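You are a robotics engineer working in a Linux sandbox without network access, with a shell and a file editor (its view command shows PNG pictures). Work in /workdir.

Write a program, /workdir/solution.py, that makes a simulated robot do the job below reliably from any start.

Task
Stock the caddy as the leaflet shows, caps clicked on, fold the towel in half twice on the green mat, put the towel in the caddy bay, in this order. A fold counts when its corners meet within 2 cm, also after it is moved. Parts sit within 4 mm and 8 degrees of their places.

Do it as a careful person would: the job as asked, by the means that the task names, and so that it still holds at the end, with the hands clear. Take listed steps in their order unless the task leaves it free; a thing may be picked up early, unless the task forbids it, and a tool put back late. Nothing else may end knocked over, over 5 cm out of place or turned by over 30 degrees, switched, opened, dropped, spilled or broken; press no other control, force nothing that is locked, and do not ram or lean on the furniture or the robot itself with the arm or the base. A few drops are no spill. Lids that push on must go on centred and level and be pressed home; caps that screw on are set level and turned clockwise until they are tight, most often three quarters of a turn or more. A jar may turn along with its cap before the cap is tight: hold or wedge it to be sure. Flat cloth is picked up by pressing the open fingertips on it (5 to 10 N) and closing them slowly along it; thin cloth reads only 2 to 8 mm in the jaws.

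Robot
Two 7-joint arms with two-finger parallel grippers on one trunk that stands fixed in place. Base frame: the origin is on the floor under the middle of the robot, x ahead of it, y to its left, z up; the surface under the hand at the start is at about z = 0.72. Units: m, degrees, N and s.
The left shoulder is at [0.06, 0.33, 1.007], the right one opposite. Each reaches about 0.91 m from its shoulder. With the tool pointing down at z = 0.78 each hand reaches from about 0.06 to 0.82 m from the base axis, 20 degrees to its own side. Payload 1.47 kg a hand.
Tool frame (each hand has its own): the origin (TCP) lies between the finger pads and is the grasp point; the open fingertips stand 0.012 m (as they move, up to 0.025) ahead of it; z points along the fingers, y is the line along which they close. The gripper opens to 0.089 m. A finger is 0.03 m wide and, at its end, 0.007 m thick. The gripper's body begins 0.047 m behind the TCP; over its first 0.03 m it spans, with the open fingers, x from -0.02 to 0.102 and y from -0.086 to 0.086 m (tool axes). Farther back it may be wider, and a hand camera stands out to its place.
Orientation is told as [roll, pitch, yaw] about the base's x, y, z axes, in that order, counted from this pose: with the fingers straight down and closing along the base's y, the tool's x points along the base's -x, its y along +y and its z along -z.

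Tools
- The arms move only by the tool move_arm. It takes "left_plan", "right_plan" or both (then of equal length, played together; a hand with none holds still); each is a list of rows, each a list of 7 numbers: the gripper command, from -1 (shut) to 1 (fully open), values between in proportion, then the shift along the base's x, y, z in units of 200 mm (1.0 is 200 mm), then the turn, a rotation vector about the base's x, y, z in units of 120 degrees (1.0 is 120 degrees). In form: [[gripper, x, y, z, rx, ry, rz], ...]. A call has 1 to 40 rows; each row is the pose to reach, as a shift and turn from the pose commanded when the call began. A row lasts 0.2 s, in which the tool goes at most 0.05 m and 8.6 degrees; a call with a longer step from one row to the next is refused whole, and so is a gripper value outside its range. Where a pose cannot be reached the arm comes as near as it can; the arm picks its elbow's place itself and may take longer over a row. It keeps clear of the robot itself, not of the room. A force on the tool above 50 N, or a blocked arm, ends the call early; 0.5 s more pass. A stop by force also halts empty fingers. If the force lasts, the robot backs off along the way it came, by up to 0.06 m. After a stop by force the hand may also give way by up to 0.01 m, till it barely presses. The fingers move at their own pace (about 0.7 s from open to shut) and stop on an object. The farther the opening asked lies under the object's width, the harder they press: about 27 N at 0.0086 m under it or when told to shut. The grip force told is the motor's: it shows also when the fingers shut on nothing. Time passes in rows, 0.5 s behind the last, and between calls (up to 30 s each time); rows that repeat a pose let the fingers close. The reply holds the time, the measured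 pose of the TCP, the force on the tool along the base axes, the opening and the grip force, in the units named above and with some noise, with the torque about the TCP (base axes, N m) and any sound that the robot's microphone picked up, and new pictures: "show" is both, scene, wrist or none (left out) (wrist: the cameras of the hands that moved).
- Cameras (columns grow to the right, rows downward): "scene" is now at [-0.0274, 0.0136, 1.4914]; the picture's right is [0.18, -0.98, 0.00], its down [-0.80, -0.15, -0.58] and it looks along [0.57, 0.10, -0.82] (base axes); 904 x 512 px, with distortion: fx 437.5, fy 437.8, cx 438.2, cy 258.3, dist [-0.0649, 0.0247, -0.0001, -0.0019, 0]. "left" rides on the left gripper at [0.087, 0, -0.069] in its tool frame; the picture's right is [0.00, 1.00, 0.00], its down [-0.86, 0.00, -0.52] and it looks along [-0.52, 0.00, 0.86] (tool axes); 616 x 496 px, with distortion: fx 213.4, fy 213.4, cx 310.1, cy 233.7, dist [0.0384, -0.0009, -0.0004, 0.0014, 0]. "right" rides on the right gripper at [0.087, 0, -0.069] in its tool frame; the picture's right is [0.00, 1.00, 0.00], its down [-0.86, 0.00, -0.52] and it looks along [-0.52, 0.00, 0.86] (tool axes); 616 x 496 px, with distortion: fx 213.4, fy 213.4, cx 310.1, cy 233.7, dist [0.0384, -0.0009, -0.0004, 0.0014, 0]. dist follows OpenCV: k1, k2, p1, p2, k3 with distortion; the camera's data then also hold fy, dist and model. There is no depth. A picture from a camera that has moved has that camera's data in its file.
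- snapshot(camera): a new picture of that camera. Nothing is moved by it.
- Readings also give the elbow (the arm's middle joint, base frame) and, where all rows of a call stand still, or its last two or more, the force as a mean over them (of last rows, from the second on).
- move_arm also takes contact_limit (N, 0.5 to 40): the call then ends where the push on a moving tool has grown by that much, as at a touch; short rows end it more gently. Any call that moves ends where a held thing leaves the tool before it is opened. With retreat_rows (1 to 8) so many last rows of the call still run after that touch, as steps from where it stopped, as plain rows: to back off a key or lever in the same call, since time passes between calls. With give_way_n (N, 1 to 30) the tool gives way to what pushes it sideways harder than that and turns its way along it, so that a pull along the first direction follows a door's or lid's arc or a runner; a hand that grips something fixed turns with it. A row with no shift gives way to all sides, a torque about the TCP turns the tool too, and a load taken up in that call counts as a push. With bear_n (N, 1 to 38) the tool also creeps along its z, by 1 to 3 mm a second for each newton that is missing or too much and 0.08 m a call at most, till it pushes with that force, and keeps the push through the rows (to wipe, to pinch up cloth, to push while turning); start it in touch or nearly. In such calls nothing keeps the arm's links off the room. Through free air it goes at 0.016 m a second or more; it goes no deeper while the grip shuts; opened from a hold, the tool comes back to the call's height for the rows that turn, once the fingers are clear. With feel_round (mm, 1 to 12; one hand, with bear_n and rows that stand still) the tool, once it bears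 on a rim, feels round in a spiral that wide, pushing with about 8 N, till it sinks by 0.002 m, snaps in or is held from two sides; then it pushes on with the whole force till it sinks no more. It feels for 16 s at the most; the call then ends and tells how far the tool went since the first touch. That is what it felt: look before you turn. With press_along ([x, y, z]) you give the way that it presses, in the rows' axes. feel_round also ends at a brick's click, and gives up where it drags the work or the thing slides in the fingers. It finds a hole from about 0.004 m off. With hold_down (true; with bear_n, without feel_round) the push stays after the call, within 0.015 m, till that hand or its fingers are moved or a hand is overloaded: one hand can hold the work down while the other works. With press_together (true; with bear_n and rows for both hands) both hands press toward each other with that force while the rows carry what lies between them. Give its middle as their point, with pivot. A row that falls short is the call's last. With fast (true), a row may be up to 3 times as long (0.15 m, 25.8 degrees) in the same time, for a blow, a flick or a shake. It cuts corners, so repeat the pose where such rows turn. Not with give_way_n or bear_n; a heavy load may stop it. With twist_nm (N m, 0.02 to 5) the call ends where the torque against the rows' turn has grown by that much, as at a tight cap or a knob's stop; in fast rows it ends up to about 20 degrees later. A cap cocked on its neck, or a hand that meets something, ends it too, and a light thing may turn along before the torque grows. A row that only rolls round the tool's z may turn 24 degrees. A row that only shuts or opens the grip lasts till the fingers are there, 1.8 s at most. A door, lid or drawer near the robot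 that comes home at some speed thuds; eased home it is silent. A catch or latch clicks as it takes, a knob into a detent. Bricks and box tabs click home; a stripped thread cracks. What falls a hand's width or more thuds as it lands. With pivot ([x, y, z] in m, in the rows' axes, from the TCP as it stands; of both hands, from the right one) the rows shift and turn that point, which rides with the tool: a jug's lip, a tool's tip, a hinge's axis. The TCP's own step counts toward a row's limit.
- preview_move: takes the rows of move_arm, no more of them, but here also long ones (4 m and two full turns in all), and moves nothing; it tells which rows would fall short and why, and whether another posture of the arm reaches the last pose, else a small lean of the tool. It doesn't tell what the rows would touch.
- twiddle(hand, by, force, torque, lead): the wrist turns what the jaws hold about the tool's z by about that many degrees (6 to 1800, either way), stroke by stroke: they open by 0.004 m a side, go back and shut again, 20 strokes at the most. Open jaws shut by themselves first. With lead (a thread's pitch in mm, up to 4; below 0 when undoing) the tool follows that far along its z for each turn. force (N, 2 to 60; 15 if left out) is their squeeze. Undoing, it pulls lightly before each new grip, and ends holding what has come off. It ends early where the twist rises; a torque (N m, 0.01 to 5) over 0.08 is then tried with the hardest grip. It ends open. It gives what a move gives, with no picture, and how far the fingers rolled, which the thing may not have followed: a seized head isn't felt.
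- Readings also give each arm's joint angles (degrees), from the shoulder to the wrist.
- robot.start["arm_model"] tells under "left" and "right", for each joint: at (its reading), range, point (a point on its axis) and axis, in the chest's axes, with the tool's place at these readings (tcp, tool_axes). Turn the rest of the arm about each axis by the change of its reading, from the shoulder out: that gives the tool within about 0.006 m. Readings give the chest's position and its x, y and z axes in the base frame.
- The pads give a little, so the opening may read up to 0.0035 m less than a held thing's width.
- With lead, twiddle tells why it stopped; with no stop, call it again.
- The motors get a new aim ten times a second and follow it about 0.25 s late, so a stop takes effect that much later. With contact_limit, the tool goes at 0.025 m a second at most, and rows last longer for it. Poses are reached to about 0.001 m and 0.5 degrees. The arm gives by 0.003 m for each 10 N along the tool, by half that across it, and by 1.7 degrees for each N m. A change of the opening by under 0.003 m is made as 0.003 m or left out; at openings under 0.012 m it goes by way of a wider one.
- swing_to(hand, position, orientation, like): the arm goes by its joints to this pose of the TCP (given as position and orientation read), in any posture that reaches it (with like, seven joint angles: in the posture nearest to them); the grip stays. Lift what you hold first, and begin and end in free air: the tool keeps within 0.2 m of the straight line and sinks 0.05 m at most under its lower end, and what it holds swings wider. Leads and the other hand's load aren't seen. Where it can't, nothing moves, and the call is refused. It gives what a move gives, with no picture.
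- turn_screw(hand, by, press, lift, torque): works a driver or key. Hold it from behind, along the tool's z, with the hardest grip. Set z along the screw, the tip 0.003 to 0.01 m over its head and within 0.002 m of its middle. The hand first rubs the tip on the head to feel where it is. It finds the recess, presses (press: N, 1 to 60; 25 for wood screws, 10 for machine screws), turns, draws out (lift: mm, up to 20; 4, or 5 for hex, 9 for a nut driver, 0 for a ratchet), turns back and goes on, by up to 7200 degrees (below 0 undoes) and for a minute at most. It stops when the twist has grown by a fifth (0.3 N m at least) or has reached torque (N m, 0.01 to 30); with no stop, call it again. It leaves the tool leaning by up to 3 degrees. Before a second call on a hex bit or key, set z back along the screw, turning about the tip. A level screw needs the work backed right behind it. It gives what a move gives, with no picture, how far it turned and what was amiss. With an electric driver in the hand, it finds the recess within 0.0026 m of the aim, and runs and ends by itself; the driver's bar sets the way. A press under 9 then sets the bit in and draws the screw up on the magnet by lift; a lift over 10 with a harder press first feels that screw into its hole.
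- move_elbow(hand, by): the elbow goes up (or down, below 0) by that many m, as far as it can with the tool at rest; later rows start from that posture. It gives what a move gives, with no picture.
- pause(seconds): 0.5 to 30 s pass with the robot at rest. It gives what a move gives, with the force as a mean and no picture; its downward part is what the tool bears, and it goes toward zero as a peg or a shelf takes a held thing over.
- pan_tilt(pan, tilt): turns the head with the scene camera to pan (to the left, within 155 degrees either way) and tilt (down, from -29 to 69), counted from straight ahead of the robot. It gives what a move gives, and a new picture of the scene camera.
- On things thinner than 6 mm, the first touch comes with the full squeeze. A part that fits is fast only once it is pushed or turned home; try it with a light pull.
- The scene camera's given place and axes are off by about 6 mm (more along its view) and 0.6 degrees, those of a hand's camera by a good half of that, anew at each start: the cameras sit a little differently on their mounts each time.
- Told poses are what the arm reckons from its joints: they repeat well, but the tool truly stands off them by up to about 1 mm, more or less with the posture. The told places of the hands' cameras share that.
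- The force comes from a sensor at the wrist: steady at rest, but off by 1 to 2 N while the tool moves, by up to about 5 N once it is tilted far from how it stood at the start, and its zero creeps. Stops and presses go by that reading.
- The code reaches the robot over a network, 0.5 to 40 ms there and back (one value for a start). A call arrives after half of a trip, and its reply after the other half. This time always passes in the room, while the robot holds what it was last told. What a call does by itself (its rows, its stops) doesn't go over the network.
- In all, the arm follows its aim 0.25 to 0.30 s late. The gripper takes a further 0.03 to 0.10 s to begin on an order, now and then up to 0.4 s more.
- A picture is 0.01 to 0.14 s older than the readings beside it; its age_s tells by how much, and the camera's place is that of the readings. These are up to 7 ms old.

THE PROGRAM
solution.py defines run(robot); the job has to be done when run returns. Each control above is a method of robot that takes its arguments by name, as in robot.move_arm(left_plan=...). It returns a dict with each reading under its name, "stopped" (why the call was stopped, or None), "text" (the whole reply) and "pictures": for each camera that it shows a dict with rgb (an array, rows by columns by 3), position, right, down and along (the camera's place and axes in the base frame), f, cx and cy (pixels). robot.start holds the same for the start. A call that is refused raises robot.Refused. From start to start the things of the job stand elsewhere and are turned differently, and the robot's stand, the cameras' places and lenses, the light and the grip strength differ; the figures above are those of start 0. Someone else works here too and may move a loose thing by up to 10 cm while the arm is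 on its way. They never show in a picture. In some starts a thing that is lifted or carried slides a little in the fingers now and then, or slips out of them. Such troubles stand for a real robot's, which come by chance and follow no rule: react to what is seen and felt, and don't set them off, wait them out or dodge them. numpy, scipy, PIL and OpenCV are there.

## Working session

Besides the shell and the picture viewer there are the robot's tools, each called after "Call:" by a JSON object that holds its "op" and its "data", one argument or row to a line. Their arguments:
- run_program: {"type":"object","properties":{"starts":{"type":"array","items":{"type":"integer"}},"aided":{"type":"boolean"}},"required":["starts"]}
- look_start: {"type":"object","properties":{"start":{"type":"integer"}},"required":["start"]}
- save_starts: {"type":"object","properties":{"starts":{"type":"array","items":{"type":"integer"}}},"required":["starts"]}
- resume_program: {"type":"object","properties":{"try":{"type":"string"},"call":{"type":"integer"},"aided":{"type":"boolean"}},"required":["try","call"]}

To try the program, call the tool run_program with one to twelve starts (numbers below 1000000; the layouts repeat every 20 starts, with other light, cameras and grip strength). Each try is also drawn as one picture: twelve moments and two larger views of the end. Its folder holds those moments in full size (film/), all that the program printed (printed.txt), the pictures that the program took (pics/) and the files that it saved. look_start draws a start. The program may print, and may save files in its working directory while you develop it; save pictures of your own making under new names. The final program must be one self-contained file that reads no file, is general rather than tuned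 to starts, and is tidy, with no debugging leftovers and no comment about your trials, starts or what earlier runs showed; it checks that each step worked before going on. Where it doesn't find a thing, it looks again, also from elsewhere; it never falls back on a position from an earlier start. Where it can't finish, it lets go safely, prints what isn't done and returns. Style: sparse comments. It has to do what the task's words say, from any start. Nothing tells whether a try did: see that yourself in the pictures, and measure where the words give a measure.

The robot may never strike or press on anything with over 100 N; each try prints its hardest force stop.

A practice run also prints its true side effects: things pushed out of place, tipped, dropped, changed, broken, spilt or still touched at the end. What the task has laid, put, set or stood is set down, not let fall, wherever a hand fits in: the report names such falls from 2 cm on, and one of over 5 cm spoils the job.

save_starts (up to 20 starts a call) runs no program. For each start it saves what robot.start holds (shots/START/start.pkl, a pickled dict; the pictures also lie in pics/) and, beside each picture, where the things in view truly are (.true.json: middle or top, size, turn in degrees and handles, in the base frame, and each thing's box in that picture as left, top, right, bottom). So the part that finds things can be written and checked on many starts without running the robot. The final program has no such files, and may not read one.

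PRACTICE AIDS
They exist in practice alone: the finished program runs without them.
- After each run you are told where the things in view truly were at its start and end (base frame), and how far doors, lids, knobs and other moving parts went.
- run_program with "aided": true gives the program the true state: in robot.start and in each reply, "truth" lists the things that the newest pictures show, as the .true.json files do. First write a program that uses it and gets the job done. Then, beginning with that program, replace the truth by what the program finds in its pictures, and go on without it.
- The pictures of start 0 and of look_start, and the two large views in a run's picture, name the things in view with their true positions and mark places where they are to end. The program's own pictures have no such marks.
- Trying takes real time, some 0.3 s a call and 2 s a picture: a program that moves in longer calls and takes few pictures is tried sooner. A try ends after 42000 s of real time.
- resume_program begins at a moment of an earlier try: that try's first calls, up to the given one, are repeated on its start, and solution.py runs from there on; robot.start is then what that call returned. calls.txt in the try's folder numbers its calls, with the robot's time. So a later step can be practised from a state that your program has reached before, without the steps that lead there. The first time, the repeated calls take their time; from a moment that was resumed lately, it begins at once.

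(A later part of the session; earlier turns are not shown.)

```bash
cd /workdir && cat src/40_mat.py
```

```text
# ---------------------------------------------------------------- the mat and the towel in pictures

class Mat:
    def __init__(self, x, y, yaw, depth, width):
        self.xy, self.yaw, self.half = np.array([x, y], float), float(yaw), np.array([depth, width]) / 2

    def world(self, uv):
        return self.xy + np.asarray(uv, float) @ turn2(self.yaw).T

    def local(self, xy):
        return (np.asarray(xy, float) - self.xy) @ turn2(self.yaw)


def channels(view):
    return cv2.split(cv2.GaussianBlur(view.rgb.astype(np.float32), (0, 0), 0.7) + 1)


def green_map(view):
    r, g, b = channels(view)
    return ramp(g / r, 1.15, 1.3) * ramp(g / b, 0.9, 1.0) * ramp(g, 15, 25)


def yellow_map(view):
    r, g, b = channels(view)
    return ramp(b / np.minimum(r, g), 0.62, 0.42) * ramp(g / r, 1.3, 1.15) * ramp(g / r, 0.55, 0.62) * ramp(g, 20, 30)


def largest_patch(mask):
    labels, count = ndimage.label(mask)
    return labels == 1 + np.bincount(labels.ravel(), minlength=2)[1:].argmax() if count else mask


def spot_mat(view):
    """The mat's rough place in a picture of the table, or None."""
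    grid = level_grid((0.6, 0.2), (0.4, 0.6), 0.004, MAT)
    green = largest_patch(ndimage.binary_opening(view.sample(green_map(view), grid) > 0.5, iterations=3))
    if green.sum() * 0.004 ** 2 < 0.05:
        return None
    centre, size, angle = cv2.minAreaRect(grid[green][:, :2].astype(np.float32))
    quarter = round(angle / 90)
    return Mat(*centre, angle - 90 * quarter, *(size[::-1] if quarter % 2 else size))


def mat_rims(view, mat, reach):
    """Pixels on the mat's edges, each with its edge's outward normal in the mat's axes."""
    grey, green = log_grey(view), green_map(view)
    offsets = np.linspace(-reach, reach, 25)
    pixels, normals = [], []
    for normal in np.array([(1, 0), (0, 1), (-1, 0), (0, -1)]):
        line = (normal + np.linspace(-0.95, 0.95, 40)[:, None] * normal[::-1]) * mat.half
        inner, outer = (view.sample(grey, lifted(mat.world(line[:, None] + (offsets + d)[:, None] * normal), MAT), 9)
                        for d in (-0.001, 0.001))
        offset, strength = peak_offsets(np.exp(outer) - np.exp(inner), offsets)
        rim = line + offset[:, None] * normal
        keep = (strength > 12) & (outer.max(1) < 8) & (view.sample(green, lifted(mat.world(rim - 0.006 * normal), MAT)) > 0.5)
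        rim = view.project(lifted(mat.world(rim), MAT))
        keep &= in_sight(view, rim)
        pixels.append(rim[keep])
        normals.append(np.tile(normal, (keep.sum(), 1)))
    return np.vstack(pixels), np.vstack(normals)


def fit_mat(views, mat):
    """Refine the mat and the mounting errors of the cameras in views {camera: [view, ...]} together."""
    prior = np.concatenate([[*mat.xy, mat.yaw, *(2 * mat.half)], *(seen[0].fix for seen in views.values())])
    spread = np.array([0.03, 0.03, 5, 0.03, 0.03] + [0.005, 0.005, 0.005, 0.009, 0.009, 0.009] * len(views))

    def unpack(values):
        return Mat(*values[:5]), [view.with_fix(fix) for fix, seen in zip(values[5:].reshape(-1, 6), views.values())
                                  for view in seen]

    def misfit(values, rims):
        mat, fixed = unpack(values)
        errors = [(mat.local(view.on_level(pixels, MAT)[:, :2]) * normals).sum(1) - np.abs(normals) @ mat.half
                  for view, (pixels, normals) in zip(fixed, rims) if len(pixels)]
        return np.concatenate([*errors, (values - prior) / spread * 0.001])

    state = prior
    for reach in (0.03, 0.012, 0.005, 0.003):
        mat, fixed = unpack(state)
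        rims = [mat_rims(view, mat, reach) for view in fixed]
        state = optimize.least_squares(misfit, state, args=(rims,), loss='cauchy', f_scale=reach / 4, x_scale=spread,
                                       max_nfev=15).x
    return Mat(*state[:5]), dict(zip(views, state[5:].reshape(-1, 6)))


def towel_in(view, centre, half, cell, z=MAT + 0.002):
    grid = level_grid(centre, half, cell, z)
    mask = (view.sample(yellow_map(view), grid) > 0.5) & in_sight(view, view.project(grid))
    return Outline(grid[largest_patch(ndimage.binary_opening(mask))][:, :2], cell, view.pos - z * UP)


class Outline:
    """The points of a level that the towel covers, as seen from eye (with its height over that level)."""

    def __init__(self, points, cell, eye):
        if len(points) * cell ** 2 < 2e-4:
            raise Missed('the towel is not where it was')
        self.points, self.cell, self.eye = points, cell, eye
        self.area = len(points) * cell ** 2

    def near(self, point, radius):
        return self.points[np.linalg.norm(self.points - point, axis=1) < radius]

    def angle(self, tip):
        """The angle that the cloth fills round a point."""
        return 360 * len(self.near(tip, 0.04)) * self.cell ** 2 / (math.pi * 0.04 ** 2)

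    def tip(self, inward):
        """The outermost point against a compass direction, and the direction in which the cloth lies from it."""
        points = self.points
        for _ in range(2):
            depth = points @ toward(inward)
            tip = points[depth < depth.min() + 0.004].mean(0)
            tip += toward(inward) * (depth.min() - tip @ toward(inward))
            points = self.near(tip, 0.045)
            inward += np.clip(wrap(heading(points.mean(0) - tip) - inward), -20, 20) if len(points) else 0
        return tip, inward

    def quad(self, axis, thick):
        """The figure of four straight edges that fits a towel so thick, lying roughly along a compass direction."""
        axis += (cv2.minAreaRect(self.points.astype(np.float32))[2] - axis + 45) % 90 - 45
        lines = []
        for normal in (axis + turn for turn in (0, 90, 180, 270)):
            out, along = (self.points @ turn2(normal)).T
            bins = np.linspace(*(along.min() + np.ptp(along) * np.array([0.12, 0.88])), 13)
            rim = [out[(along >= a) & (along < b)].max(initial=out.min()) for a, b in zip(bins, bins[1:])]
            slope, offset = stats.siegelslopes(rim, (bins[1:] + bins[:-1]) / 2)
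            offset -= thick * max(0, offset + slope * bins[6] - self.eye[:2] @ toward(normal)) / self.eye[2]
            lines.append((*(toward(normal) - np.clip(slope, -0.5, 0.5) * toward(normal + 90)),
                          offset + (slope - np.clip(slope, -0.5, 0.5)) * bins[6]))
        return Quad(np.array([np.linalg.solve(both[:, :2], both[:, 2]) for both in np.stack([lines, np.roll(lines, -1, 0)], 1)]), self)


class Quad:
    """Corners in the order front left, back left, back right, front right; the front is along the axis."""

    def __init__(self, corners, outline):
        self.corners, self.outline = corners, outline
        self.sides = np.linalg.norm(corners - np.roll(corners, -1, 0), axis=1)
        self.front, self.back = corners[[0, 3]], corners[[1, 2]]
        self.axis = heading(self.front.mean(0) - self.back.mean(0))

    def fits(self, lengths, widths):
        """Whether it is a rectangle with its sides in these ranges, filled to its corners."""
        skew = np.ptp(np.linalg.norm(self.corners[:2] - self.corners[2:], axis=1))
        gaps = [np.linalg.norm(self.outline.points - corner, axis=1).min() for corner in self.corners]
        filled = self.outline.area / max(cv2.contourArea(self.corners.astype(np.float32)), 1e-6)
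        log('   quad', self.corners.round(3).tolist(), 'sides', self.sides.round(3), 'skew %.3f' % skew, 'gaps', np.round(gaps, 3), 'filled %.3f' % filled)
        return (all(low < side < high for side, (low, high) in zip(self.sides, (lengths, widths) * 2))
                and skew < 0.035 and max(gaps) < 0.025 and abs(filled - 1.02) < 0.08)


def seam(view, centre, direction):
    """How plainly an edge that lies on more cloth runs in about a compass direction near a point."""
    grey, yellow, best = np.log(view.rgb[..., :2].astype(np.float32).mean(2) + 6), yellow_map(view), 0.0
    for angle in direction + np.arange(-18, 19, 2):
        grid = lifted(centre + level_grid((0, 0), 0.11, 0.0015, 0)[..., :2] @ turn2(angle).T, MAT + 0.003)
        inside = ndimage.minimum_filter(view.sample(yellow, grid) > 0.5, (41, 11), mode='constant')
        shade = ndimage.uniform_filter1d(view.sample(grey, grid), 41, axis=0)
        best = max(best, (np.minimum(np.roll(shade, 2, 1), np.roll(shade, -2, 1)) - shade)[inside].max(initial=0))
    return best
```

```bash
cd /workdir && cat src/70_stock.py
```

```text
# ---------------------------------------------------------------- stocking the caddy

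ORDER = ('pot', 'can', 'lid', 'red cap', 'green bottle', 'blue bottle', 'green cap', 'blue cap', 'remover', 'brush', 'swab tube')
# Each cap with the part that it goes on, and the height of its rim on that part when home.
CAPS = {'lid': ('pot', 0.0705), 'red cap': ('can', 0.14), 'green cap': ('green bottle', 0.0825), 'blue cap': ('blue bottle', 0.0825)}
PICK_PLAY, PLACE_PLAY = 0.005, 0.003
HAND = 'right'


class Stocker:
    def __init__(self, arms, hands):
        self.arms, self.hands, self.chain = arms, hands, arms.chain[HAND]
        self.caddy, self.bodies, self.placed, self.snaps = None, {}, set(), 0

    def others(self, name):
        return [body for other, body in self.bodies.items() if other != name]

    def look(self, camera=HAND):
        return paint(self.arms.look(camera), level_grid(self.caddy.xy - [0.05, 0], (0.25, 0.22), 0.005, TABLE))

    def within_reach(self, pos, rot):
        joints = self.chain.posture(pos, rot)
        return joints is not None and abs(joints[6]) < 150 and joints[3] < 163

    def go(self, way):
        return self.arms.play({HAND: way + way[-1:]})

    def rise(self, z):
        pos, rot = self.arms.aim[HAND]
        return self.arms.line(HAND, *self.hands.eased(HAND, at(pos, max(z, pos[2])), rot))

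    def visit(self, xy, z, nose):
        way = self.rise(z)
        self.go(way + self.arms.line(HAND, *self.hands.pose(HAND, at(xy, z), nose, 0), FULL, start=way[-1]))
        return self.look()

    def spots(self, centre, half, cell=0.005):
        spots = level_grid(centre, half, cell, 0).reshape(-1, 3)[:, :2]
        spots = spots[spots[:, 0] < self.caddy.xy[0] + 0.2]
        return lifted(spots, self.caddy.ground(spots))

    def survey(self):
        """Find the caddy, and learn from its holes how the hand's camera is mounted."""
        arms = self.arms
        for _ in range(3):
            self.hands.park(HAND)
            self.caddy, match = spot_caddy(arms.look('scene'), (0.65, -0.15), (0.3, 0.45), range(0, 360, 4))
            plate = self.caddy.world(PLATE)
            if match < 0.6 or not self.hands.enter(HAND, at(plate - [0.1, 0], 0.98), -90):
                arms.robot.pan_tilt(pan=heading(plate), tilt=55)
                continue
            views = [self.visit(plate + shift, z, nose) for shift, z, nose in (
                ((-0.03, 0), 0.91, -90), ((-0.03, 0), 0.84, -90), ((-0.07, 0), 0.91, -45), ((-0.07, 0.0), 0.91, 20),
                ((-0.03, 0), 0.91, 90), ((-0.03, -0.02), 0.84, 90), ((-0.03, 0), 0.91, 90))]
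            caddy, match = spot_caddy(views[0], plate, 0.04, self.caddy.yaw + np.arange(-4, 5))
            caddy, fix, share = fit_caddy(views, caddy, list(HOLES), True)
            log('caddy', caddy.xy.round(4), round(caddy.yaw, 2), match, share, fix.round(4).tolist(), arms.reply['time_s'])
            if share > 0.25:
                self.caddy, arms.fix[HAND] = caddy, fix
                return
        raise Failed('the caddy was not found')

    def find_parts(self):
        """Find all that is still to be placed, standing in front of the caddy or fallen anywhere."""
        centre = self.caddy.xy
        views = [self.visit(centre + shift, 0.93, nose) for shift, nose in (
            ((-0.22, -0.17), 45), ((-0.27, -0.02), 0), ((-0.22, 0.13), -45))]
        self.bodies = {name: self.bodies[name] for name in self.placed}
        spots, doubtful = self.spots(centre - [0.15, 0], (0.3, 0.35)), []
        for name in SHAPES:
            if name not in self.placed:
                body, fit = find_part(views, name, spots[spots[:, 2] == TABLE], self.others(name))
                if fit < 1:
                    body, fit = self.best_pose(views, name, spots)
                    log(' found', name, body and off(body), body and body.axis.round(1), round(fit, 2))
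                if fit > 0.7:
                    self.bodies[name] = body
                    doubtful += [body] if fit < 0.85 or not body.upright else []
        for body in doubtful:
            if not self.inspect(body):
                del self.bodies[body.name]

    def best_pose(self, views, name, spots):
        holes = [at(self.caddy.hole(hole), CADDY_FLOOR) for hole in HOLES if HOLES[hole][2] > SHAPES[name].radius]
        body, fit = max(find_part(views, name, np.vstack([spots, *holes]), self.others(name)),
                        find_part(views, name, spots, self.others(name), lying=True), key=lambda found: found[1])
        if body and abs(body.axis[2]) < 0.15:
            axis, middle = unit(at(body.axis, 0)), at(body.middle, self.caddy.ground(body.middle[:2]) + body.shape.radius)
            if abs(middle[2] - body.middle[2]) < 0.005:
                body = Body(name, middle - axis * body.shape.height / 2, axis)
        return body, fit

    def search(self, name):
        """Look all over the table for a part, from the head and from the hand, and then closely at the likeliest places."""
        centre = self.caddy.xy
        spots = self.spots(centre + [-0.12, 0.15], (0.32, 0.55), 0.007)
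        views = [self.visit(centre + shift, 0.98, nose) for shift, nose in (((-0.08, -0.1), 0), ((-0.2, 0.2), 0))]
        self.hands.park(HAND)
        guesses = [self.best_pose([view], name, spots) for view in (*views, self.look('scene'))]
        self.hands.enter(HAND, at(centre - [0.2, 0], 1.0), 0)
        for guess, fit in sorted(guesses, key=lambda found: -found[1]):
            log(' guess', name, guess and off(guess), round(fit, 2))
            if fit > 0.45 and self.inspect(guess):
                return
        raise Failed(f'the {name} was not found')

    def inspect(self, guess):
        """Look at a part from two sides; True if it is there."""
        name, xy = guess.name, guess.middle[:2]
        outward = heading(xy - self.chain.shoulder[:2])
        views = [self.visit(xy - 0.03 * toward(outward), 0.93, outward + turn) for turn in (-80, 0, 80)]
        body, fit = self.best_pose(views, name, self.spots(xy, 0.06, 0.004))
        log(' inspected', name, body and off(body), body and body.axis.round(2), round(fit, 2))
        if fit > 0.65:
            self.bodies[name] = body
        return fit > 0.65

    def seat(self, name):
        if name in CAPS:
            return Body(name, self.bodies[CAPS[name][0]].point(CAPS[name][1]))
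        return Body(name, at(self.caddy.hole(name), CADDY_FLOOR))

    def clear_of_all(self, pose):
        return min((apart(pose, other) for other in self.others(pose.name)), default=1)

    def stopovers(self, body):
        """Poses on a part's way to standing upright, on the most open spots in front of the caddy or in its bay."""
        name, shape = body.name, body.shape
        areas = [self.spots(self.caddy.xy + [-0.225, y], 0.025, 0.025) for y in (-0.14, -0.02, 0.1, 0.22)]
        standing = [max((Body(name, spot) for spot in area), key=self.clear_of_all) for area in areas]
        standing = sorted([*standing, Body(name, at(self.caddy.world(BAY), CADDY_FLOOR))], key=self.clear_of_all, reverse=True)
        standing = [pose for pose in standing if self.clear_of_all(pose) > 0.015]
        yield from standing
        for angle, stand in itertools.product((180, -135, 135, -90, 90, 0), standing):
            axis = at(toward(angle), 0)
            pose = Body(name, stand.foot - axis * shape.height / 2 + shape.radius * UP, axis)
            if self.clear_of_all(pose) > 0.015 and self.plan(body, pose) and self.plan(pose, stand):
                yield pose
        if body.axis[2] < -0.9:
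            yield from (Body(name, stand.point(shape.height), -UP) for stand in standing)

    def route(self, name):
        """The next move on a part's way to its seat, as (part, goal, plan) or None; it may be to clear a neighbour away."""
        body = self.bodies[name]
        near = [other for other in self.others(name) if other.name not in self.placed and apart(body, other) < 0.05]
        moves = itertools.chain([(body, self.seat(name))] * body.upright,
                                ((part, goal) for part in [body, *near] for goal in self.stopovers(part)))
        for part, goal in moves:
            plan = np.linalg.norm(goal.foot - part.foot) + np.linalg.norm(goal.axis - part.axis) > 0.02 and self.plan(part, goal)
            if plan:
                return part, goal, plan
        return None

    def ceiling(self, name, start, end):
        """The height at which the hand clears what stands about its way."""
        run = end[:2] - start[:2]
        tops = [CADDY_TOP + 0.02]
        for body in self.others(name):
            share = np.clip((body.middle[:2] - start[:2]) @ run / max(run @ run, 1e-9), 0, 1)
            if np.linalg.norm(start[:2] + share * run - body.middle[:2]) < 0.14:
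                tops.append(body.top)
        return max(tops) + 0.02

    def carry_way(self, grip, start, end):
        """Rows that take a held part from one pose of the hand up, across and down to another."""
        line = self.arms.line
        across = line(HAND, *end, start=(*start, 0))
        bodies = [grip.body(np.zeros(3), rot) for _, rot, _ in across]
        high = self.ceiling(grip.name, start[0], end[0]) + max(0.03, *(body.top - 2 * body.middle[2] for body in bodies))
        way = line(HAND, at(start[0], max(high, start[0][2])), start=(*start, grip.width - 0.009))
        way += line(HAND, at(end[0], max(high, end[0][2])), end[1], start=way[-1])
        return way + line(HAND, *end, start=way[-1])

    def plan(self, body, goal):
        """The grip and the two spins that leave the hand most room at a part and at its goal, or None."""
        name, others = body.name, self.others(body.name)
        if body.upright and goal.upright:
            kinds = [(pitch, 0.012) for pitch in (0, 15, 30, 45, 55, -15, -30)]
        else:
            kinds = [(pitch, depth) for pitch in (45, 58, -30, -38, 90, 70, -70, -90, -125, -135, 145)
                     for depth in (0.01, 0.003, -0.003) if depth > 0 or abs(toward(pitch)[0]) > 0.5]
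        spins, lasts, options = spins_on(body), spins_on(goal), []
        for pitch, depth in kinds:
            for rank, low in enumerate(GRIPS[name]):
                grip = Grip(name, pitch, low, depth)
                pick, place = (np.minimum(grip.rooms(pose, play, others, self.caddy), 0.011)
                               for pose, play in ((body, PICK_PLAY), (goal, PLACE_PLAY)))
                merit = (np.minimum.outer(pick, place) + 0.2 * np.add.outer(pick, place) - 5e-5 * abs(pitch) + 0.3 * depth
                         - 0.0015 * rank - 8e-6 * (np.abs(np.subtract.outer(spins, lasts)) + np.abs(lasts + 170)))
                options += [(merit[i, j], grip, spins[i], lasts[j]) for i in np.flatnonzero(pick > 0.002)
                            for j in np.flatnonzero(place > 0.002)]
        feasible = functools.cache(lambda grip, pose, spin: all(self.within_reach(*grip.pose(pose, spin, rise)) for rise in (0, 0.07)))
        ranked = (option[1:] for option in sorted(options, key=lambda option: -option[0]))
        ranked = (option for option in ranked if feasible(option[0], goal, option[2]) and feasible(option[0], body, option[1]))
        for grip, spin, last in itertools.islice(ranked, 150):
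            if all(self.within_reach(*row[:2]) for row in self.carry_way(grip, grip.pose(body, spin), grip.pose(goal, last))[::2]):
                return grip, spin, last
        return None

    def reach_for(self, pos, rot, gap):
        """Bring the empty hand over everything to a pose."""
        arms = self.arms
        high = self.ceiling(None, arms.aim[HAND][0], pos) + 0.03
        way = self.rise(high)
        if np.abs(np.array(arms.reply[HAND + '_joint angles'])[[0, 2]]).max() > 100:
            self.go(way + arms.line(HAND, *self.hands.pose(HAND, at(self.caddy.xy - [0.16, 0], 1.0), 0, 0), start=way[-1]))
            self.hands.enter(HAND, at(self.caddy.xy - [0.18, 0], 1.0), 0)
            way = arms.line(HAND)
        way += arms.line(HAND, *self.hands.eased(HAND, at(pos, max(high, pos[2])), rot), gap, start=way[-1])
        self.go(way + arms.line(HAND, pos, rot, start=way[-1]))
        if np.linalg.norm(arms.pose(HAND)[0] - pos) > 0.004:
            raise Missed('the hand did not get there')

    def confirm(self, body, reach):
        """The part as the hand's camera sees it now, within reach of where it was."""
        view, others = self.look(), self.others(body.name)
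        if not body.upright:
            seen, quality = edge_fit([view], body, others, level_grid((0, 0), reach / 2, 0.0005, 0).reshape(-1, 3))
        else:
            seen, quality = settle([view], body, others, reach)
        like = likeness([view], seen, others)[0]
        log('  seen', off(seen), round(quality, 2), round(like, 2), self.arms.reply['time_s'])
        if quality < 0.22 or like < 0.2 and body.upright:
            raise Missed(f'the {body.name} is not where it was')
        return seen

    def pick(self, body, grip, spin):
        arms = self.arms
        pos, rot = grip.pose(body, spin)
        rise = body.top + 0.045 - pos[2]
        self.reach_for(pos + rise * UP, rot, grip.width + 2 * PICK_PLAY)
        for reach in (0.01, 0.005, 0.005):
            last, body = body, self.confirm(body, reach)
            if reach < 0.01 and np.linalg.norm(body.foot - last.foot) < 0.002:
                break
            arms.move(HAND, *grip.pose(body, spin, rise))
        self.bodies[body.name] = body
        pos, rot = grip.pose(body, spin)
        if not arms.move(HAND, pos, rot, step=0.02, contact_limit=3) and arms.pose(HAND)[0][2] > pos[2] + 0.003:
            raise Missed(f'the fingers touched something on the way to the {body.name}')
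        arms.move(HAND, gap=grip.width - 0.009)
        if abs(arms.opening(HAND) - grip.width) > 0.005:
            arms.move(HAND, gap=grip.width + 2 * PICK_PLAY)
            raise Missed(f'the fingers did not get the {body.name}')

    def carry(self, grip, goal, spin, rise):
        arms = self.arms
        arrived = self.go(self.carry_way(grip, arms.aim[HAND], grip.pose(goal, spin, rise)))
        if arms.opening(HAND) < grip.width - 0.005:
            raise Missed(f'the {grip.name} slipped out')
        return arrived

    def lower(self, grip, goal, spin, limit):
        """Lower a held part until it rests; returns how far over its goal it stopped."""
        self.arms.move(HAND, *grip.pose(goal, spin, -0.008), step=0.004, contact_limit=limit)
        return self.shortfall(grip, goal)

    def shortfall(self, grip, goal):
        if self.arms.opening(HAND) < grip.width - 0.005:
            raise Missed(f'the {grip.name} slipped out')
        log('   foot over goal', (1000 * (grip.body(*self.arms.pose(HAND)).foot - goal.foot)).round(1))
        return grip.body(*self.arms.pose(HAND)).foot[2] - goal.foot[2]

    def let_go(self, grip, goal):
        arms = self.arms
        self.bodies[goal.name] = goal
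        arms.move(HAND, gap=grip.width + 2 * PLACE_PLAY)
        self.go(arms.line(HAND, at(arms.aim[HAND][0], goal.top + 0.045), step=0.02))

    def set_down(self, grip, goal, spin):
        self.carry(grip, goal, spin, 0.02)
        self.lower(grip, goal, spin, 4)
        self.let_go(grip, goal)

    def push(self, limit):
        """Push straight down, harder and harder, until something snaps or the force reaches the limit."""
        arms = self.arms
        start, snaps = arms.pose(HAND)[0], arms.snaps
        for _ in range(18):
            pos, force = arms.pose(HAND)[0], arms.force(HAND)[2]
            if arms.snaps > snaps or force > limit - 1 or start[2] - pos[2] > 0.02:
                break
            if not arms.move(HAND, arms.aim[HAND][0] + at(start - pos, -np.clip(0.0005 * (limit - force), 0.001, 0.005)), count=2):
                break
        log('    pushed', (1000 * (arms.pose(HAND)[0] - start)).round(1), arms.force(HAND), arms.snaps - snaps)

    def touch(self, point, yaws, bodies):
        """Set the shut fingertips on a point from above, in one of the given yaws; returns the pose."""
        points, now = np.vstack(hand_points(0)), split(self.arms.aim[HAND][1])[1]
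        rots = [(attitude(yaw, pitch), pitch) for pitch in (0, 10, 20, 30, 45) for yaw in sorted(yaws, key=lambda yaw: abs(wrap(yaw - now)))]
        poses = [(point - tool_axes(rot) @ [-0.015 * (pitch > 0), 0, finger_reach(0)], rot) for rot, pitch in rots]
        for least, (pos, rot) in itertools.product((0.01, 0.001), poses):
            if (room_for(pos + points @ tool_axes(rot).T, bodies, self.caddy) > least
                    and all(self.within_reach(pos + rise * UP, rot) for rise in (-0.03, 0.02))):
                self.reach_for(pos + 0.015 * UP, rot, 0)
                self.arms.move(HAND, pos - 0.01 * UP, step=0.004, contact_limit=3)
                return pos
        raise Failed('there is no room for the fingers')

    def press(self, cap):
        pos = self.touch(cap.point(cap.shape.height), SPINS, [body for body in self.others(cap.name) if body.name != CAPS[cap.name][0]])
        self.push(47)
        self.arms.move(HAND, pos + 0.02 * UP, step=0.02)

    def roll_clear(self, body):
        """Roll a lying part a little toward its more open side."""
        if abs(body.axis[2]) > 0.5:
            raise Failed(f'there is no room to take the {body.name}')
        others, side = self.others(body.name), unit(np.cross(body.axis, UP))
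        way = max(side, -side, key=lambda way: room_for(body.middle + 0.035 * way[None], others, self.caddy))
        pos = self.touch(at(body.middle + 0.004 * way, body.middle[2] + body.shape.radius), [heading(way), heading(-way)], others)
        self.go(self.arms.line(HAND, self.arms.aim[HAND][0] + 0.02 * way, step=0.004))
        self.arms.move(HAND, pos + 0.02 * (way + UP), step=0.01)

    def insert(self, grip, seat, spin):
        """Put a held part into its hole or a held cap on its part; False if it is still in the hand."""
        arms, name = self.arms, seat.name
        self.carry(grip, seat, spin, (self.bodies[CAPS[name][0]].top if name in CAPS else CADDY_TOP) - seat.foot[2] + 0.012)
        if self.lower(grip, seat, spin, 8) > 0.009:
            arms.play({HAND: [(*arms.aim[HAND], arms.gap[HAND])] * 3}, bear_n=10, feel_round=5, press_along=[0, 0, -1])
            brief(arms, HAND, '   felt')
            if self.shortfall(grip, seat) > 0.009:
                return False
        self.let_go(grip, seat)
        return True

    def advance(self, name):
        """Take a part to its seat, or to a pose from which that will be possible; True once it is seated."""
        move = self.route(name)
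        if not move:
            log('ROLL', name)
            self.roll_clear(self.bodies[name])
            return self.review(self.bodies[name])
        body, goal, (grip, spin, last) = move
        log('plan', body.name, 'pitch', round(grip.pitch), 'foot', grip.foot.round(3), spin, last, goal.foot.round(3), goal.axis.round(1))
        self.pick(body, grip, spin)
        if not np.allclose(goal.foot, self.seat(name).foot):
            self.set_down(grip, goal, last)
            return self.review(goal)
        self.snaps = self.arms.snaps
        if not self.insert(grip, goal, last):
            self.set_down(grip, self.bodies[name], spin)
            raise Missed(f'the {name} did not go in')
        return True

    def review(self, body):
        if not self.inspect(body):
            raise Missed(f'the {body.name} did not stay where it was put')
        return False

    def click_on(self, name):
        for _ in range(4):
            try:
                if self.arms.snaps == self.snaps:
                    self.press(self.bodies[name])
            except Missed as reason:
                print(f'Trying again: {reason}.')
        if self.arms.snaps == self.snaps:
            raise Failed(f'the {name} did not click on')

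    def stock(self):
        self.survey()
        self.find_parts()
        for name in ORDER:
            for _ in range(14):
                try:
                    if name not in self.bodies:
                        self.search(name)
                    if self.advance(name):
                        self.placed.add(name)
                        break
                except Missed as reason:
                    print(f'Looking again: {reason}.')
                    log('MISSED', reason)
                    self.go(self.rise(0.96))
                    self.find_parts()
            else:
                raise Failed(f'the {name} could not be put in its place')
            if name in CAPS:
                self.click_on(name)
```

```bash
cd /workdir && cat src/10_motion.py dev/common.py dev/dbg.py dev/e30.py dev/e31.py dev/mks.sh
```

```text
# ---------------------------------------------------------------- cameras and arms

class View:
    """A picture with its camera; fix is the mounting error (shift, rotation vector), gap the hand's opening."""

    def __init__(self, picture, fix=np.zeros(6), gap=None):
        self.picture, self.fix, self.gap = picture, fix, gap
        self.rgb = picture['rgb']
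        axes = np.array([picture['right'], picture['down'], picture['along']], float)
        self.pos = np.array(picture['position'], float) + fix[:3] @ axes
        self.axes = Rot.from_rotvec(fix[3:]).as_matrix() @ axes
        self.f = np.array([picture['f'], picture.get('fy', picture['f'])], float)
        self.centre = np.array([picture['cx'], picture['cy']], float)
        self.dist = np.array(picture.get('dist', np.zeros(5)), float)

    def with_fix(self, fix):
        return View(self.picture, fix, self.gap)

    def project(self, points):
        q = (np.asarray(points, float) - self.pos) @ self.axes.T
        depth = np.maximum(q[..., 2], 1e-6)
        x, y = np.clip(q[..., 0] / depth, -2.2, 2.2), np.clip(q[..., 1] / depth, -2.2, 2.2)
        k1, k2, p1, p2, k3 = self.dist
        r2 = x * x + y * y
        gain = 1 + r2 * (k1 + r2 * (k2 + r2 * k3))
        return np.stack([x * gain + 2 * p1 * x * y + p2 * (r2 + 2 * x * x),
                         y * gain + 2 * p2 * x * y + p1 * (r2 + 2 * y * y)], -1) * self.f + self.centre

    def rays(self, pixels):
        pixels = np.asarray(pixels, float)
        lens = np.array([[self.f[0], 0, self.centre[0]], [0, self.f[1], self.centre[1]], [0, 0, 1]])
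        flat = cv2.undistortPointsIter(pixels.reshape(-1, 1, 2), lens, self.dist, None, None, (3, 20, 1e-9))
        rays = np.c_[flat.reshape(-1, 2), np.ones(len(flat))] @ self.axes
        return (rays / np.linalg.norm(rays, axis=1)[:, None]).reshape(pixels.shape[:-1] + (3,))

    def on_level(self, pixels, z):
        rays = self.rays(pixels)
        return self.pos + rays * ((z - self.pos[2]) / rays[..., 2])[..., None]

    def sample(self, image, points, outside=0):
        uv = self.project(points).astype(np.float32)
        grid = uv.reshape(-1, uv.shape[-2], 2)
        values = cv2.remap(image, grid, None, cv2.INTER_LINEAR, borderValue=(outside,) * 4)
        return values.reshape(uv.shape[:-1] + image.shape[2:])


class Chain:
    """Kinematics of one arm."""

    def __init__(self, model, chest):
        self.at = np.radians(model['at'])
        self.low, self.high = np.radians(model['range']).T
        self.points = np.array(model['point']) + chest
        self.axes = np.array([unit(a) for a in model['axis']])
        self.skews = np.array([np.cross(np.eye(3), a) for a in self.axes])
        self.tcp = np.array(model['tcp']) + chest
        self.tool = Rot.from_matrix(np.array(model['tool_axes']).T).as_matrix()
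        self.shoulder = self.points[0]
        self.side = np.sign(self.shoulder[1])

    def forward(self, joints):
        rot, shift, points, axes = np.eye(3), np.zeros(3), [], []
        for axis, skew, point, angle in zip(self.axes, self.skews, self.points, joints - self.at):
            points.append(rot @ point + shift)
            axes.append(rot @ axis)
            step = np.eye(3) + math.sin(angle) * skew + (1 - math.cos(angle)) * skew @ skew
            shift = shift + rot @ (point - step @ point)
            rot = rot @ step
        return rot @ self.tcp + shift, rot @ self.tool, np.array(points), np.array(axes)

    def wrist(self, pos, rot):
        return pos + rot.apply([0, 0, 0.245])

    def twist(self, pos, rot):
        """Rough angle of the last joint with the elbow up."""
        return wrap(180 + self.side * (split(rot)[1] - heading(self.wrist(pos, rot) - self.shoulder)))

    def posture(self, pos, rot, elbow=0.0, bent=30.0):
        """Joint angles for a pose with joint 3 held at elbow degrees, or None."""
        first = -self.side * heading(self.wrist(pos, rot) - self.shoulder)
        joints = np.radians([first - 0.8 * elbow, 30, elbow, 85, 0, 60, self.twist(pos, rot)])
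        aim, free = rot.as_matrix() @ TOOL_AT_REST, [0, 1, 3, 4, 5, 6]
        for _ in range(30):
            tcp, tool, points, axes = self.forward(joints)
            error = np.r_[pos - tcp, 0.3 * cv2.Rodrigues(aim @ tool.T)[0].ravel()]
            if np.linalg.norm(error) < 3e-4:
                joints = np.degrees(joints)
                joints[6] = wrap(joints[6])
                inside = np.all((joints > np.degrees(self.low) + 6) & (joints < np.degrees(self.high) - 6))
                return joints if inside and joints[3] > bent else None
            jacobian = np.c_[np.cross(axes, tcp - points), 0.3 * axes].T[:, free]
            step = jacobian.T @ np.linalg.solve(jacobian @ jacobian.T + 1e-4 * np.eye(6), error)
            joints[free] += step * min(1, 0.5 / np.abs(step).max())
        return None


class Arms:
    """Absolute moves on top of the robot's relative rows."""

    def __init__(self, robot):
        self.robot = robot
        self.reply = robot.start
        chest = np.array(self.reply['chest position'])
        self.chain = {h: Chain(robot.start['arm_model'][h], chest) for h in HANDS}
        self.gap = {h: FULL for h in HANDS}
        self.aim = {h: self.pose(h) for h in HANDS}
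        self.fix = {name: np.zeros(6) for name in (*HANDS, 'scene')}
        self.short = False
        self.snaps = 0

    def pose(self, hand):
        return (np.array(self.reply[hand + '_position'], float),
                Rot.from_euler('xyz', self.reply[hand + '_orientation'], degrees=True))

    def force(self, hand):
        return np.array(self.reply[hand + '_force'], float)

    def opening(self, hand):
        return self.reply[hand + '_opening']

    def look(self, camera):
        picture = self.robot.snapshot(camera=camera)['pictures'][camera]
        return View(picture, self.fix[camera], self.opening(camera) if camera in HANDS else None)

    def line(self, hand, pos=None, rot=None, gap=None, step=0.045, count=None, start=None):
        """Rows (position, rotation, gap) along a straight line, turning the way the wrist can."""
        pos0, rot0 = start[:2] if start else self.aim[hand]
        pos = pos0 if pos is None else np.array(pos, float)
        rot = rot0 if rot is None else rot
        gap = (start[2] if start else self.gap[hand]) if gap is None else gap
        (tilt0, yaw0), (tilt, yaw) = split(rot0), split(rot)
        chain = self.chain[hand]
        wanted = chain.side * (chain.twist(pos, rot) - chain.twist(pos0, rot0))
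        turn = wrap(yaw - yaw0)
        if abs(turn) > 5:
            turn = wanted + wrap(turn - wanted)
        angle = math.hypot(turn, math.degrees(np.linalg.norm(tilt - tilt0)))
        count = max(count or 1, math.ceil(np.linalg.norm(pos - pos0) / step), math.ceil(angle / 7.5))
        return [(pos0 + (pos - pos0) * t, Rot.from_rotvec(tilt0 + (tilt - tilt0) * t) * attitude(yaw0 + turn * t), gap)
                for t in np.arange(1, count + 1) / count]

    def play(self, ways, **options):
        """Run the rows of one or both hands; True if all of them ran."""
        count = max(len(way) for way in ways.values())
        ways = {h: list(way) + [way[-1]] * (count - len(way)) for h, way in ways.items()}
        first = 0
        while first < count:
            plans = {h: [[min(1.0, 2 * gap / FULL - 1), *((pos - self.aim[h][0]) / 0.2),
                          *(np.degrees((rot * self.aim[h][1].inv()).as_rotvec()) / 120)]
                         for pos, rot, gap in way[first:first + 40]] for h, way in ways.items()}
            size = min(next((i for i, row in enumerate(plan) if np.linalg.norm(row[4:]) > 1.4), len(plan))
                       for plan in plans.values())
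            self.reply = self.robot.move_arm(
                **{h + '_plan': np.array(plan[:size]).tolist() for h, plan in plans.items()}, **options)
            first += size
            self.short = 'out of reach' in self.reply['text']
            self.snaps += 'snap' in self.reply['text'] or 'click' in self.reply['text']
            astray = self.short or bool(self.reply['stopped'])
            for h, way in ways.items():
                pos, rot, self.gap[h] = way[first - 1]
                drifted = np.linalg.norm(self.force(h)) < 2 and np.linalg.norm(self.pose(h)[0] - pos) > 0.002
                self.aim[h] = self.pose(h) if astray or drifted or 'bear_n' in options else (pos, rot)
            if astray:
                return False
        return True

    def move(self, hand, pos=None, rot=None, gap=None, step=0.045, count=None, **options):
        return self.play({hand: self.line(hand, pos, rot, gap, step, count)}, **options)

    def swing(self, hand, pos, rot):
        """Go by the joints to a pose in free air, in a known posture."""
        postures = (self.chain[hand].posture(pos, rot, elbow) for elbow in (0, -20, 20))
        joints = next((joints for joints in postures if joints is not None), None)
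        if joints is None:
            return False
        try:
            self.reply = self.robot.swing_to(hand=hand, position=[float(v) for v in pos], like=joints.tolist(),
                                             orientation=rot.as_euler('xyz', degrees=True).tolist())
        except self.robot.Refused:
            return False
        arrived = np.linalg.norm(self.pose(hand)[0] - pos) < 0.004 and not self.reply['stopped']
        self.aim[hand] = (np.array(pos, float), rot) if arrived else self.pose(hand)
        return arrived


import traceback, os
_advance = Towel.advance
STATES = []
def _adv(self):
    STATES.append(dict(t=self.arms.reply['time_s'], mat=[*self.mat.xy, self.mat.yaw, *(2 * self.mat.half)], caddy=[*self.caddy.xy, self.caddy.yaw],
                       fix={k: v.tolist() for k, v in self.arms.fix.items()}, folds=self.folds, smoothed=self.smoothed))
    pickle.dump(STATES, open('states.pkl', 'wb'))
    return _advance(self)
Towel.advance = _adv
def coin(n=2): return os.urandom(1)[0] % n
def towel_only(robot):
    a = Arms(robot); H = Hands(a)
    H.park('left')
    S = Stocker(a, H)
    S.survey()
    T = truth(robot.start); bodies = []
    for n, t in T.items():
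        if n in NAMES: bodies.append(Body(NAMES[n], at(t['centre'], TABLE)))
    log('STOCKED', a.reply['time_s'])
    a.move('right', at(a.aim['right'][0], 1.0), gap=FULL)
    H.park('right')
    try:
        Towel(a, H, S.caddy, bodies).stow()
    except Failed as e:
        log('FAILED', e)
    except Exception:
        log(traceback.format_exc()); print('CRASH in towel')
    a.look('scene'); log('END', a.reply['time_s']); folded(2)

# ---- dev only
import pickle, time
def note(a, h, tag=''):
    r = a.reply
    keep = [l[:170] for l in r['text'].split('\n') if not l.startswith(('left_', 'right_', 'chest', 'head', 'time', 'left joints', 'right joints', 'stopped in row'))]
    log(tag, "t", r['time_s'], f"{r[h + '_position']} {r[h + '_orientation']} F{r[h + '_force']} o{r[h + '_opening']} g{r[h + '_grip_force']} q{[round(v) for v in r[h + '_joint angles']]}", 'STOP' if r['stopped'] else '', keep or '')
def truth(r):
    return {t['name']: t for t in r.get('truth', [])}
def tw(r):
    t = truth(r).get('towel')
    if t:
        c = np.array(t['own_corners'])
        log("   towel", t['own_corners'], 'open', t['lies_open'], 'top', t['top_z'], 'sides', np.round(np.linalg.norm(c - np.roll(c, 1, 0), axis=1), 3))
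        return c
def brief(a, h, tag):
    r = a.reply
    log(f"{tag} {h[0]} t{r['time_s']} z{r[h+'_position'][2]} F{r[h+'_force']} o{r[h+'_opening']} g{r[h+'_grip_force']}", [l[:110] for l in r['text'].split('\n') if not l.startswith(('left_', 'right_', 'chest', 'head', 'time', 'left joints', 'right joints', 'stops so'))] or '')
def park(a, h):
    a.swing(h, np.array([0.3, a.chain[h].side * 0.55, 1.05]), attitude(180))
def corners(a, cam='scene'):
    return tw(a.robot.snapshot(camera=cam))
MODEL = {'left': {'at': [31.41, -6.32, -2.9, 120.87, -0.37, 65.41, -151.31], 'range': [[-175.0, 175.0], [-116.0, 118.0], [-175.0, 175.0], [-3.0, 181.0], [-175.0, 175.0], [-95.0, 178.0], [-175.0, 175.0]], 'point': [[0.06, 0.33, 0.0], [0.06, 0.33, 0.0], [0.0325, 0.3468, 0.2912], [0.0783, 0.3219, 0.297], [0.3801, 0.1574, 0.2251], [0.3801, 0.1574, 0.2251], [0.4469, 0.1209, 0.1281]], 'axis': [[0.0, 0.0, -1.0], [0.5212, 0.8534, 0.0], [0.0939, -0.0573, -0.9939], [0.4777, 0.8785, -0.0056], [-0.7979, 0.4365, 0.4157], [0.48, 0.8773, 0.0002], [-0.0005, 0.0, 1.0]], 'slides': [False, False, False, False, False, False, False], 'tcp': [0.4469, 0.1209, -0.0217], 'tool_axes': [[-1.0, 0.0, -0.0005], [0.0, 1.0, 0.0], [0.0005, 0.0, -1.0]]}, 'right': {'at': [80.16, -31.32, -48.12, 124.14, -23.24, 78.9, -138.75], 'range': [[-175.0, 175.0], [-116.0, 118.0], [-175.0, 175.0], [-3.0, 181.0], [-175.0, 175.0], [-95.0, 178.0], [-175.0, 175.0]], 'point': [[0.06, -0.33, 0.0], [0.06, -0.33, 0.0], [0.034, -0.4801, 0.2503], [0.0776, -0.4573, 0.2685], [0.3607, -0.2496, 0.2726], [0.3607, -0.2496, 0.2726], [0.4179, -0.1995, 0.1756]], 'axis': [[0.0, 0.0, 1.0], [-0.9853, 0.171, 0.0], [-0.0889, -0.5122, 0.8543], [-0.5489, 0.7408, 0.3871], [0.7378, 0.6471, -0.1922], [-0.6594, 0.7518, -0.0002], [0.0003, 0.0, -1.0]], 'slides':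 [False, False, False, False, False, False, False], 'tcp': [0.4179, -0.1995, 0.0258], 'tool_axes': [[-1.0, -0.0001, -0.0003], [-0.0001, 1.0, 0.0], [0.0003, 0.0, -1.0]]}}
LOG = []
def log(*args):
    with open('log.txt', 'a') as f: print(*args, file=f)
def resumed(robot):
    robot.start.setdefault('arm_model', MODEL)
    a = Arms(robot)
    for h in HANDS:
        a.gap[h] = 0 if a.opening(h) < 0.012 else a.opening(h)
    return a
def hands_resumed(a):
    H = Hands(a)
    for h in HANDS:
        r = a.aim[h][1]; nose = wrap(split(r)[1] + 180)
        f = lambda v: (r.inv() * lean(v[2], v[0] + 90) * attitude(v[0] + 180, v[1])).as_rotvec()
        H.bearing[h] = tuple(optimize.least_squares(f, [nose, 0, 0]).x.round(1))
    return H

_play = Arms.play
def _logged(self, ways, **options):
    ok = _play(self, ways, **options)
    if not ok and 'as much as was asked' not in self.reply['text'] or 'thud' in self.reply['text']: log('   !!', self.reply['time_s'], [l[:200] for l in self.reply['text'].split('\n') if not l.startswith(('left_', 'right_', 'chest', 'head', 'time', 'left joints', 'right joints', 'stops so'))], [[round(v) for v in self.reply[h + '_joint angles']] for h in ways])
    return ok
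Arms.play = _logged
_swing = Arms.swing
def _swung(self, hand, pos, rot):
    ok = _swing(self, hand, pos, rot)
    if not ok: log('   !! swing failed', hand, np.round(pos, 3), rot.as_euler('xyz', degrees=True).round())
    return ok
Arms.swing = _swung

NAMES={'air duster can':'can','wipes pot':'pot','blue spray bottle':'blue bottle','green spray bottle':'green bottle','swab tube':'swab tube','keyboard brush':'brush','label remover bottle':'remover','blue spray cap':'blue cap','green spray cap':'green cap','red spray cap':'red cap','teal pot lid':'lid'}
TRUE = {}
SHOTS = []
def _look(self, camera):
    r = dict(self.robot.snapshot(camera=camera), time_s=self.reply.get('time_s', 0))
    for n, t in truth(r).items():
        n = NAMES.get(n, n); old = TRUE.get(n)
        if old and 'centre' in t and n != 'towel' and np.linalg.norm(np.subtract(t['centre'], old['centre'])) > 0.004 and n != TRUE.get('held'):
            log('  ## MOVED', n, old['centre'], '->', t['centre'], 'tilt', t.get('tilt'), 'yaw', old['yaw'], t['yaw'], 'between', old['t'], r['time_s'])
        TRUE[n] = dict(t, t=r['time_s'])
    TRUE['now'] = r['time_s']
    p = r['pictures'][camera]
    SHOTS.append(dict(camera=camera, t=r['time_s'], fix=self.fix[camera].copy(), truth=truth(r), gap=self.opening(camera) if camera in HANDS else None,
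                      pose={h: (self.pose(h)[0], self.pose(h)[1].as_matrix()) for h in HANDS}))
    pickle.dump(SHOTS, open('shots.pkl', 'wb'))
    return View(p, self.fix[camera], self.opening(camera) if camera in HANDS else None)
Arms.look = _look
def off(body):
    t = TRUE.get(body.name)
    if not t: return 'no truth'
    e = (body.point(body.shape.height / 2) - t['centre']) * 1000
    return f"[{e[0]:.1f} {e[1]:.1f} {e[2]:.1f} tilt {t['tilt']}{'' if t['t'] == TRUE['now'] else ' OLD'}]"

_pick = Stocker.pick
def _picked(self, body, *args):
    TRUE['held'] = None
    _pick(self, body, *args)
    TRUE['held'] = body.name
Stocker.pick = _picked

def spread_of(a, tag, cam='scene'):
    t = truth(a.robot.snapshot(camera=cam)).get('towel')
    if not t: return log(tag, 'no towel')
    c = np.array(t['own_corners']); d = c[:, None] - c[None]
    log(tag, 'mean', c.mean(0).round(3), 'rel', ((c - c.mean(0)) * 1000).round().astype(int).tolist(), 'max xy %.0f 3d %.0f' % (1000 * np.linalg.norm(d[..., :2], axis=2).max(), 1000 * np.linalg.norm(d, axis=2).max()), 'open', t['lies_open'], 'top', t['top_z'], 'o', a.opening('left'), a.opening('right'))
    return c
def start2(robot):
    a = resumed(robot); T = Towel(a); H = T.hands = hands_resumed(a)
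    T.mat = Mat(0.5603, 0.2494, 0, 0.46, 0.40)
    a.fix.update(scene=np.array([0.0047, -0.0034, 0.0051, -0.0057, -0.0015, -0.0062]), left=np.array([0.0003, -0.0017, -0.0097, -0.0023, 0.006, 0.0031]), right=np.array([-0.0016, -0.0012, 0.0016, 0.0023, -0.0071, 0.0023]))
    return a, T, H

def own():
    t = TRUE.get('towel')
    return np.array(t['own_corners']) if t else None
def nearest(p):
    c = own()
    if c is None: return ''
    d = np.linalg.norm(c[:, :2] - p, axis=1); return f'true corner {d.argmin()} at {1000 * d.min():.0f} z {c[d.argmin(), 2]}'
def folded(folds):
    c = own()
    if c is None: return
    d = 1000 * np.linalg.norm(c[:, None] - c[None], axis=2)
    log('   true', c.round(3).tolist(), 'open', TRUE['towel']['lies_open'], 'top', TRUE['towel']['top_z'], 'DIST', np.sort(d[np.triu_indices(4, 1)]).round().astype(int).tolist())
def stocked(caddy):
    s = Stocker.__new__(Stocker); s.caddy, s.bodies = caddy, {}
    for n in ORDER: s.bodies[n] = s.seat(n)
    return list(s.bodies.values())

import traceback
_advance = Towel.advance
STATES = []
def _adv(self):
    STATES.append(dict(t=self.arms.reply['time_s'], mat=[*self.mat.xy, self.mat.yaw, *(2 * self.mat.half)], caddy=[*self.caddy.xy, self.caddy.yaw],
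                       fix={k: v.tolist() for k, v in self.arms.fix.items()}, folds=self.folds, smoothed=self.smoothed))
    pickle.dump(STATES, open('states.pkl', 'wb'))
    return _advance(self)
Towel.advance = _adv

def run(robot):
    a = Arms(robot); H = Hands(a)
    H.park('left')
    S = Stocker(a, H)
    try:
        S.stock()
    except Failed as e:
        print('FAILED', e); log('FAILED', e)
    except Exception:
        log(traceback.format_exc()); print('CRASH in stock')
    log('STOCKED', a.reply['time_s'])
    a.move('right', at(a.aim['right'][0], 1.0), gap=FULL)
    H.park('right')
    try:
        Towel(a, H, S.caddy, list(S.bodies.values())).stow()
    except Failed as e:
        print('FAILED', e); log('FAILED', e)
    except Exception:
        log(traceback.format_exc()); print('CRASH in towel')
    a.look('scene'); log('END', a.reply['time_s']); folded(2)
ROUNDS = 5
IRON = coin()
def finish_lay(self, end, span):
    arms = self.arms
    log('  IRON', IRON)
    if not IRON: return self.let_go(HANDS, 0.03)
    STEEP = ((-135, 0), (-45, 0))
    self.both([pair(end, 0.008, SPREAD + 90, span, STEEP)])
    self.holding = set()
    press = {'bear_n': 4, 'press_along': [0, 0, -1]}
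    arms.play({hand: [(*arms.aim[hand], 0)] * 4 for hand in HANDS}, **press)
    arms.play({hand: [(*arms.aim[hand], g) for g in np.linspace(0.012, 0.06, 8)] for hand in HANDS}, **press)
    self.both([pair(end, 0.06, SPREAD + 90, span, STEEP)], step=0.02)
Towel.finish_lay = finish_lay
run = towel_only
#!/bin/bash
cd /workdir; cat src/[0-8]*.py dev/dbg.py dev/common.py "$@" > solution.py; python3 -c "import ast;ast.parse(open('solution.py').read())"; python3 -m pyflakes solution.py 2>/dev/null | grep undefined; wc -l solution.py
```

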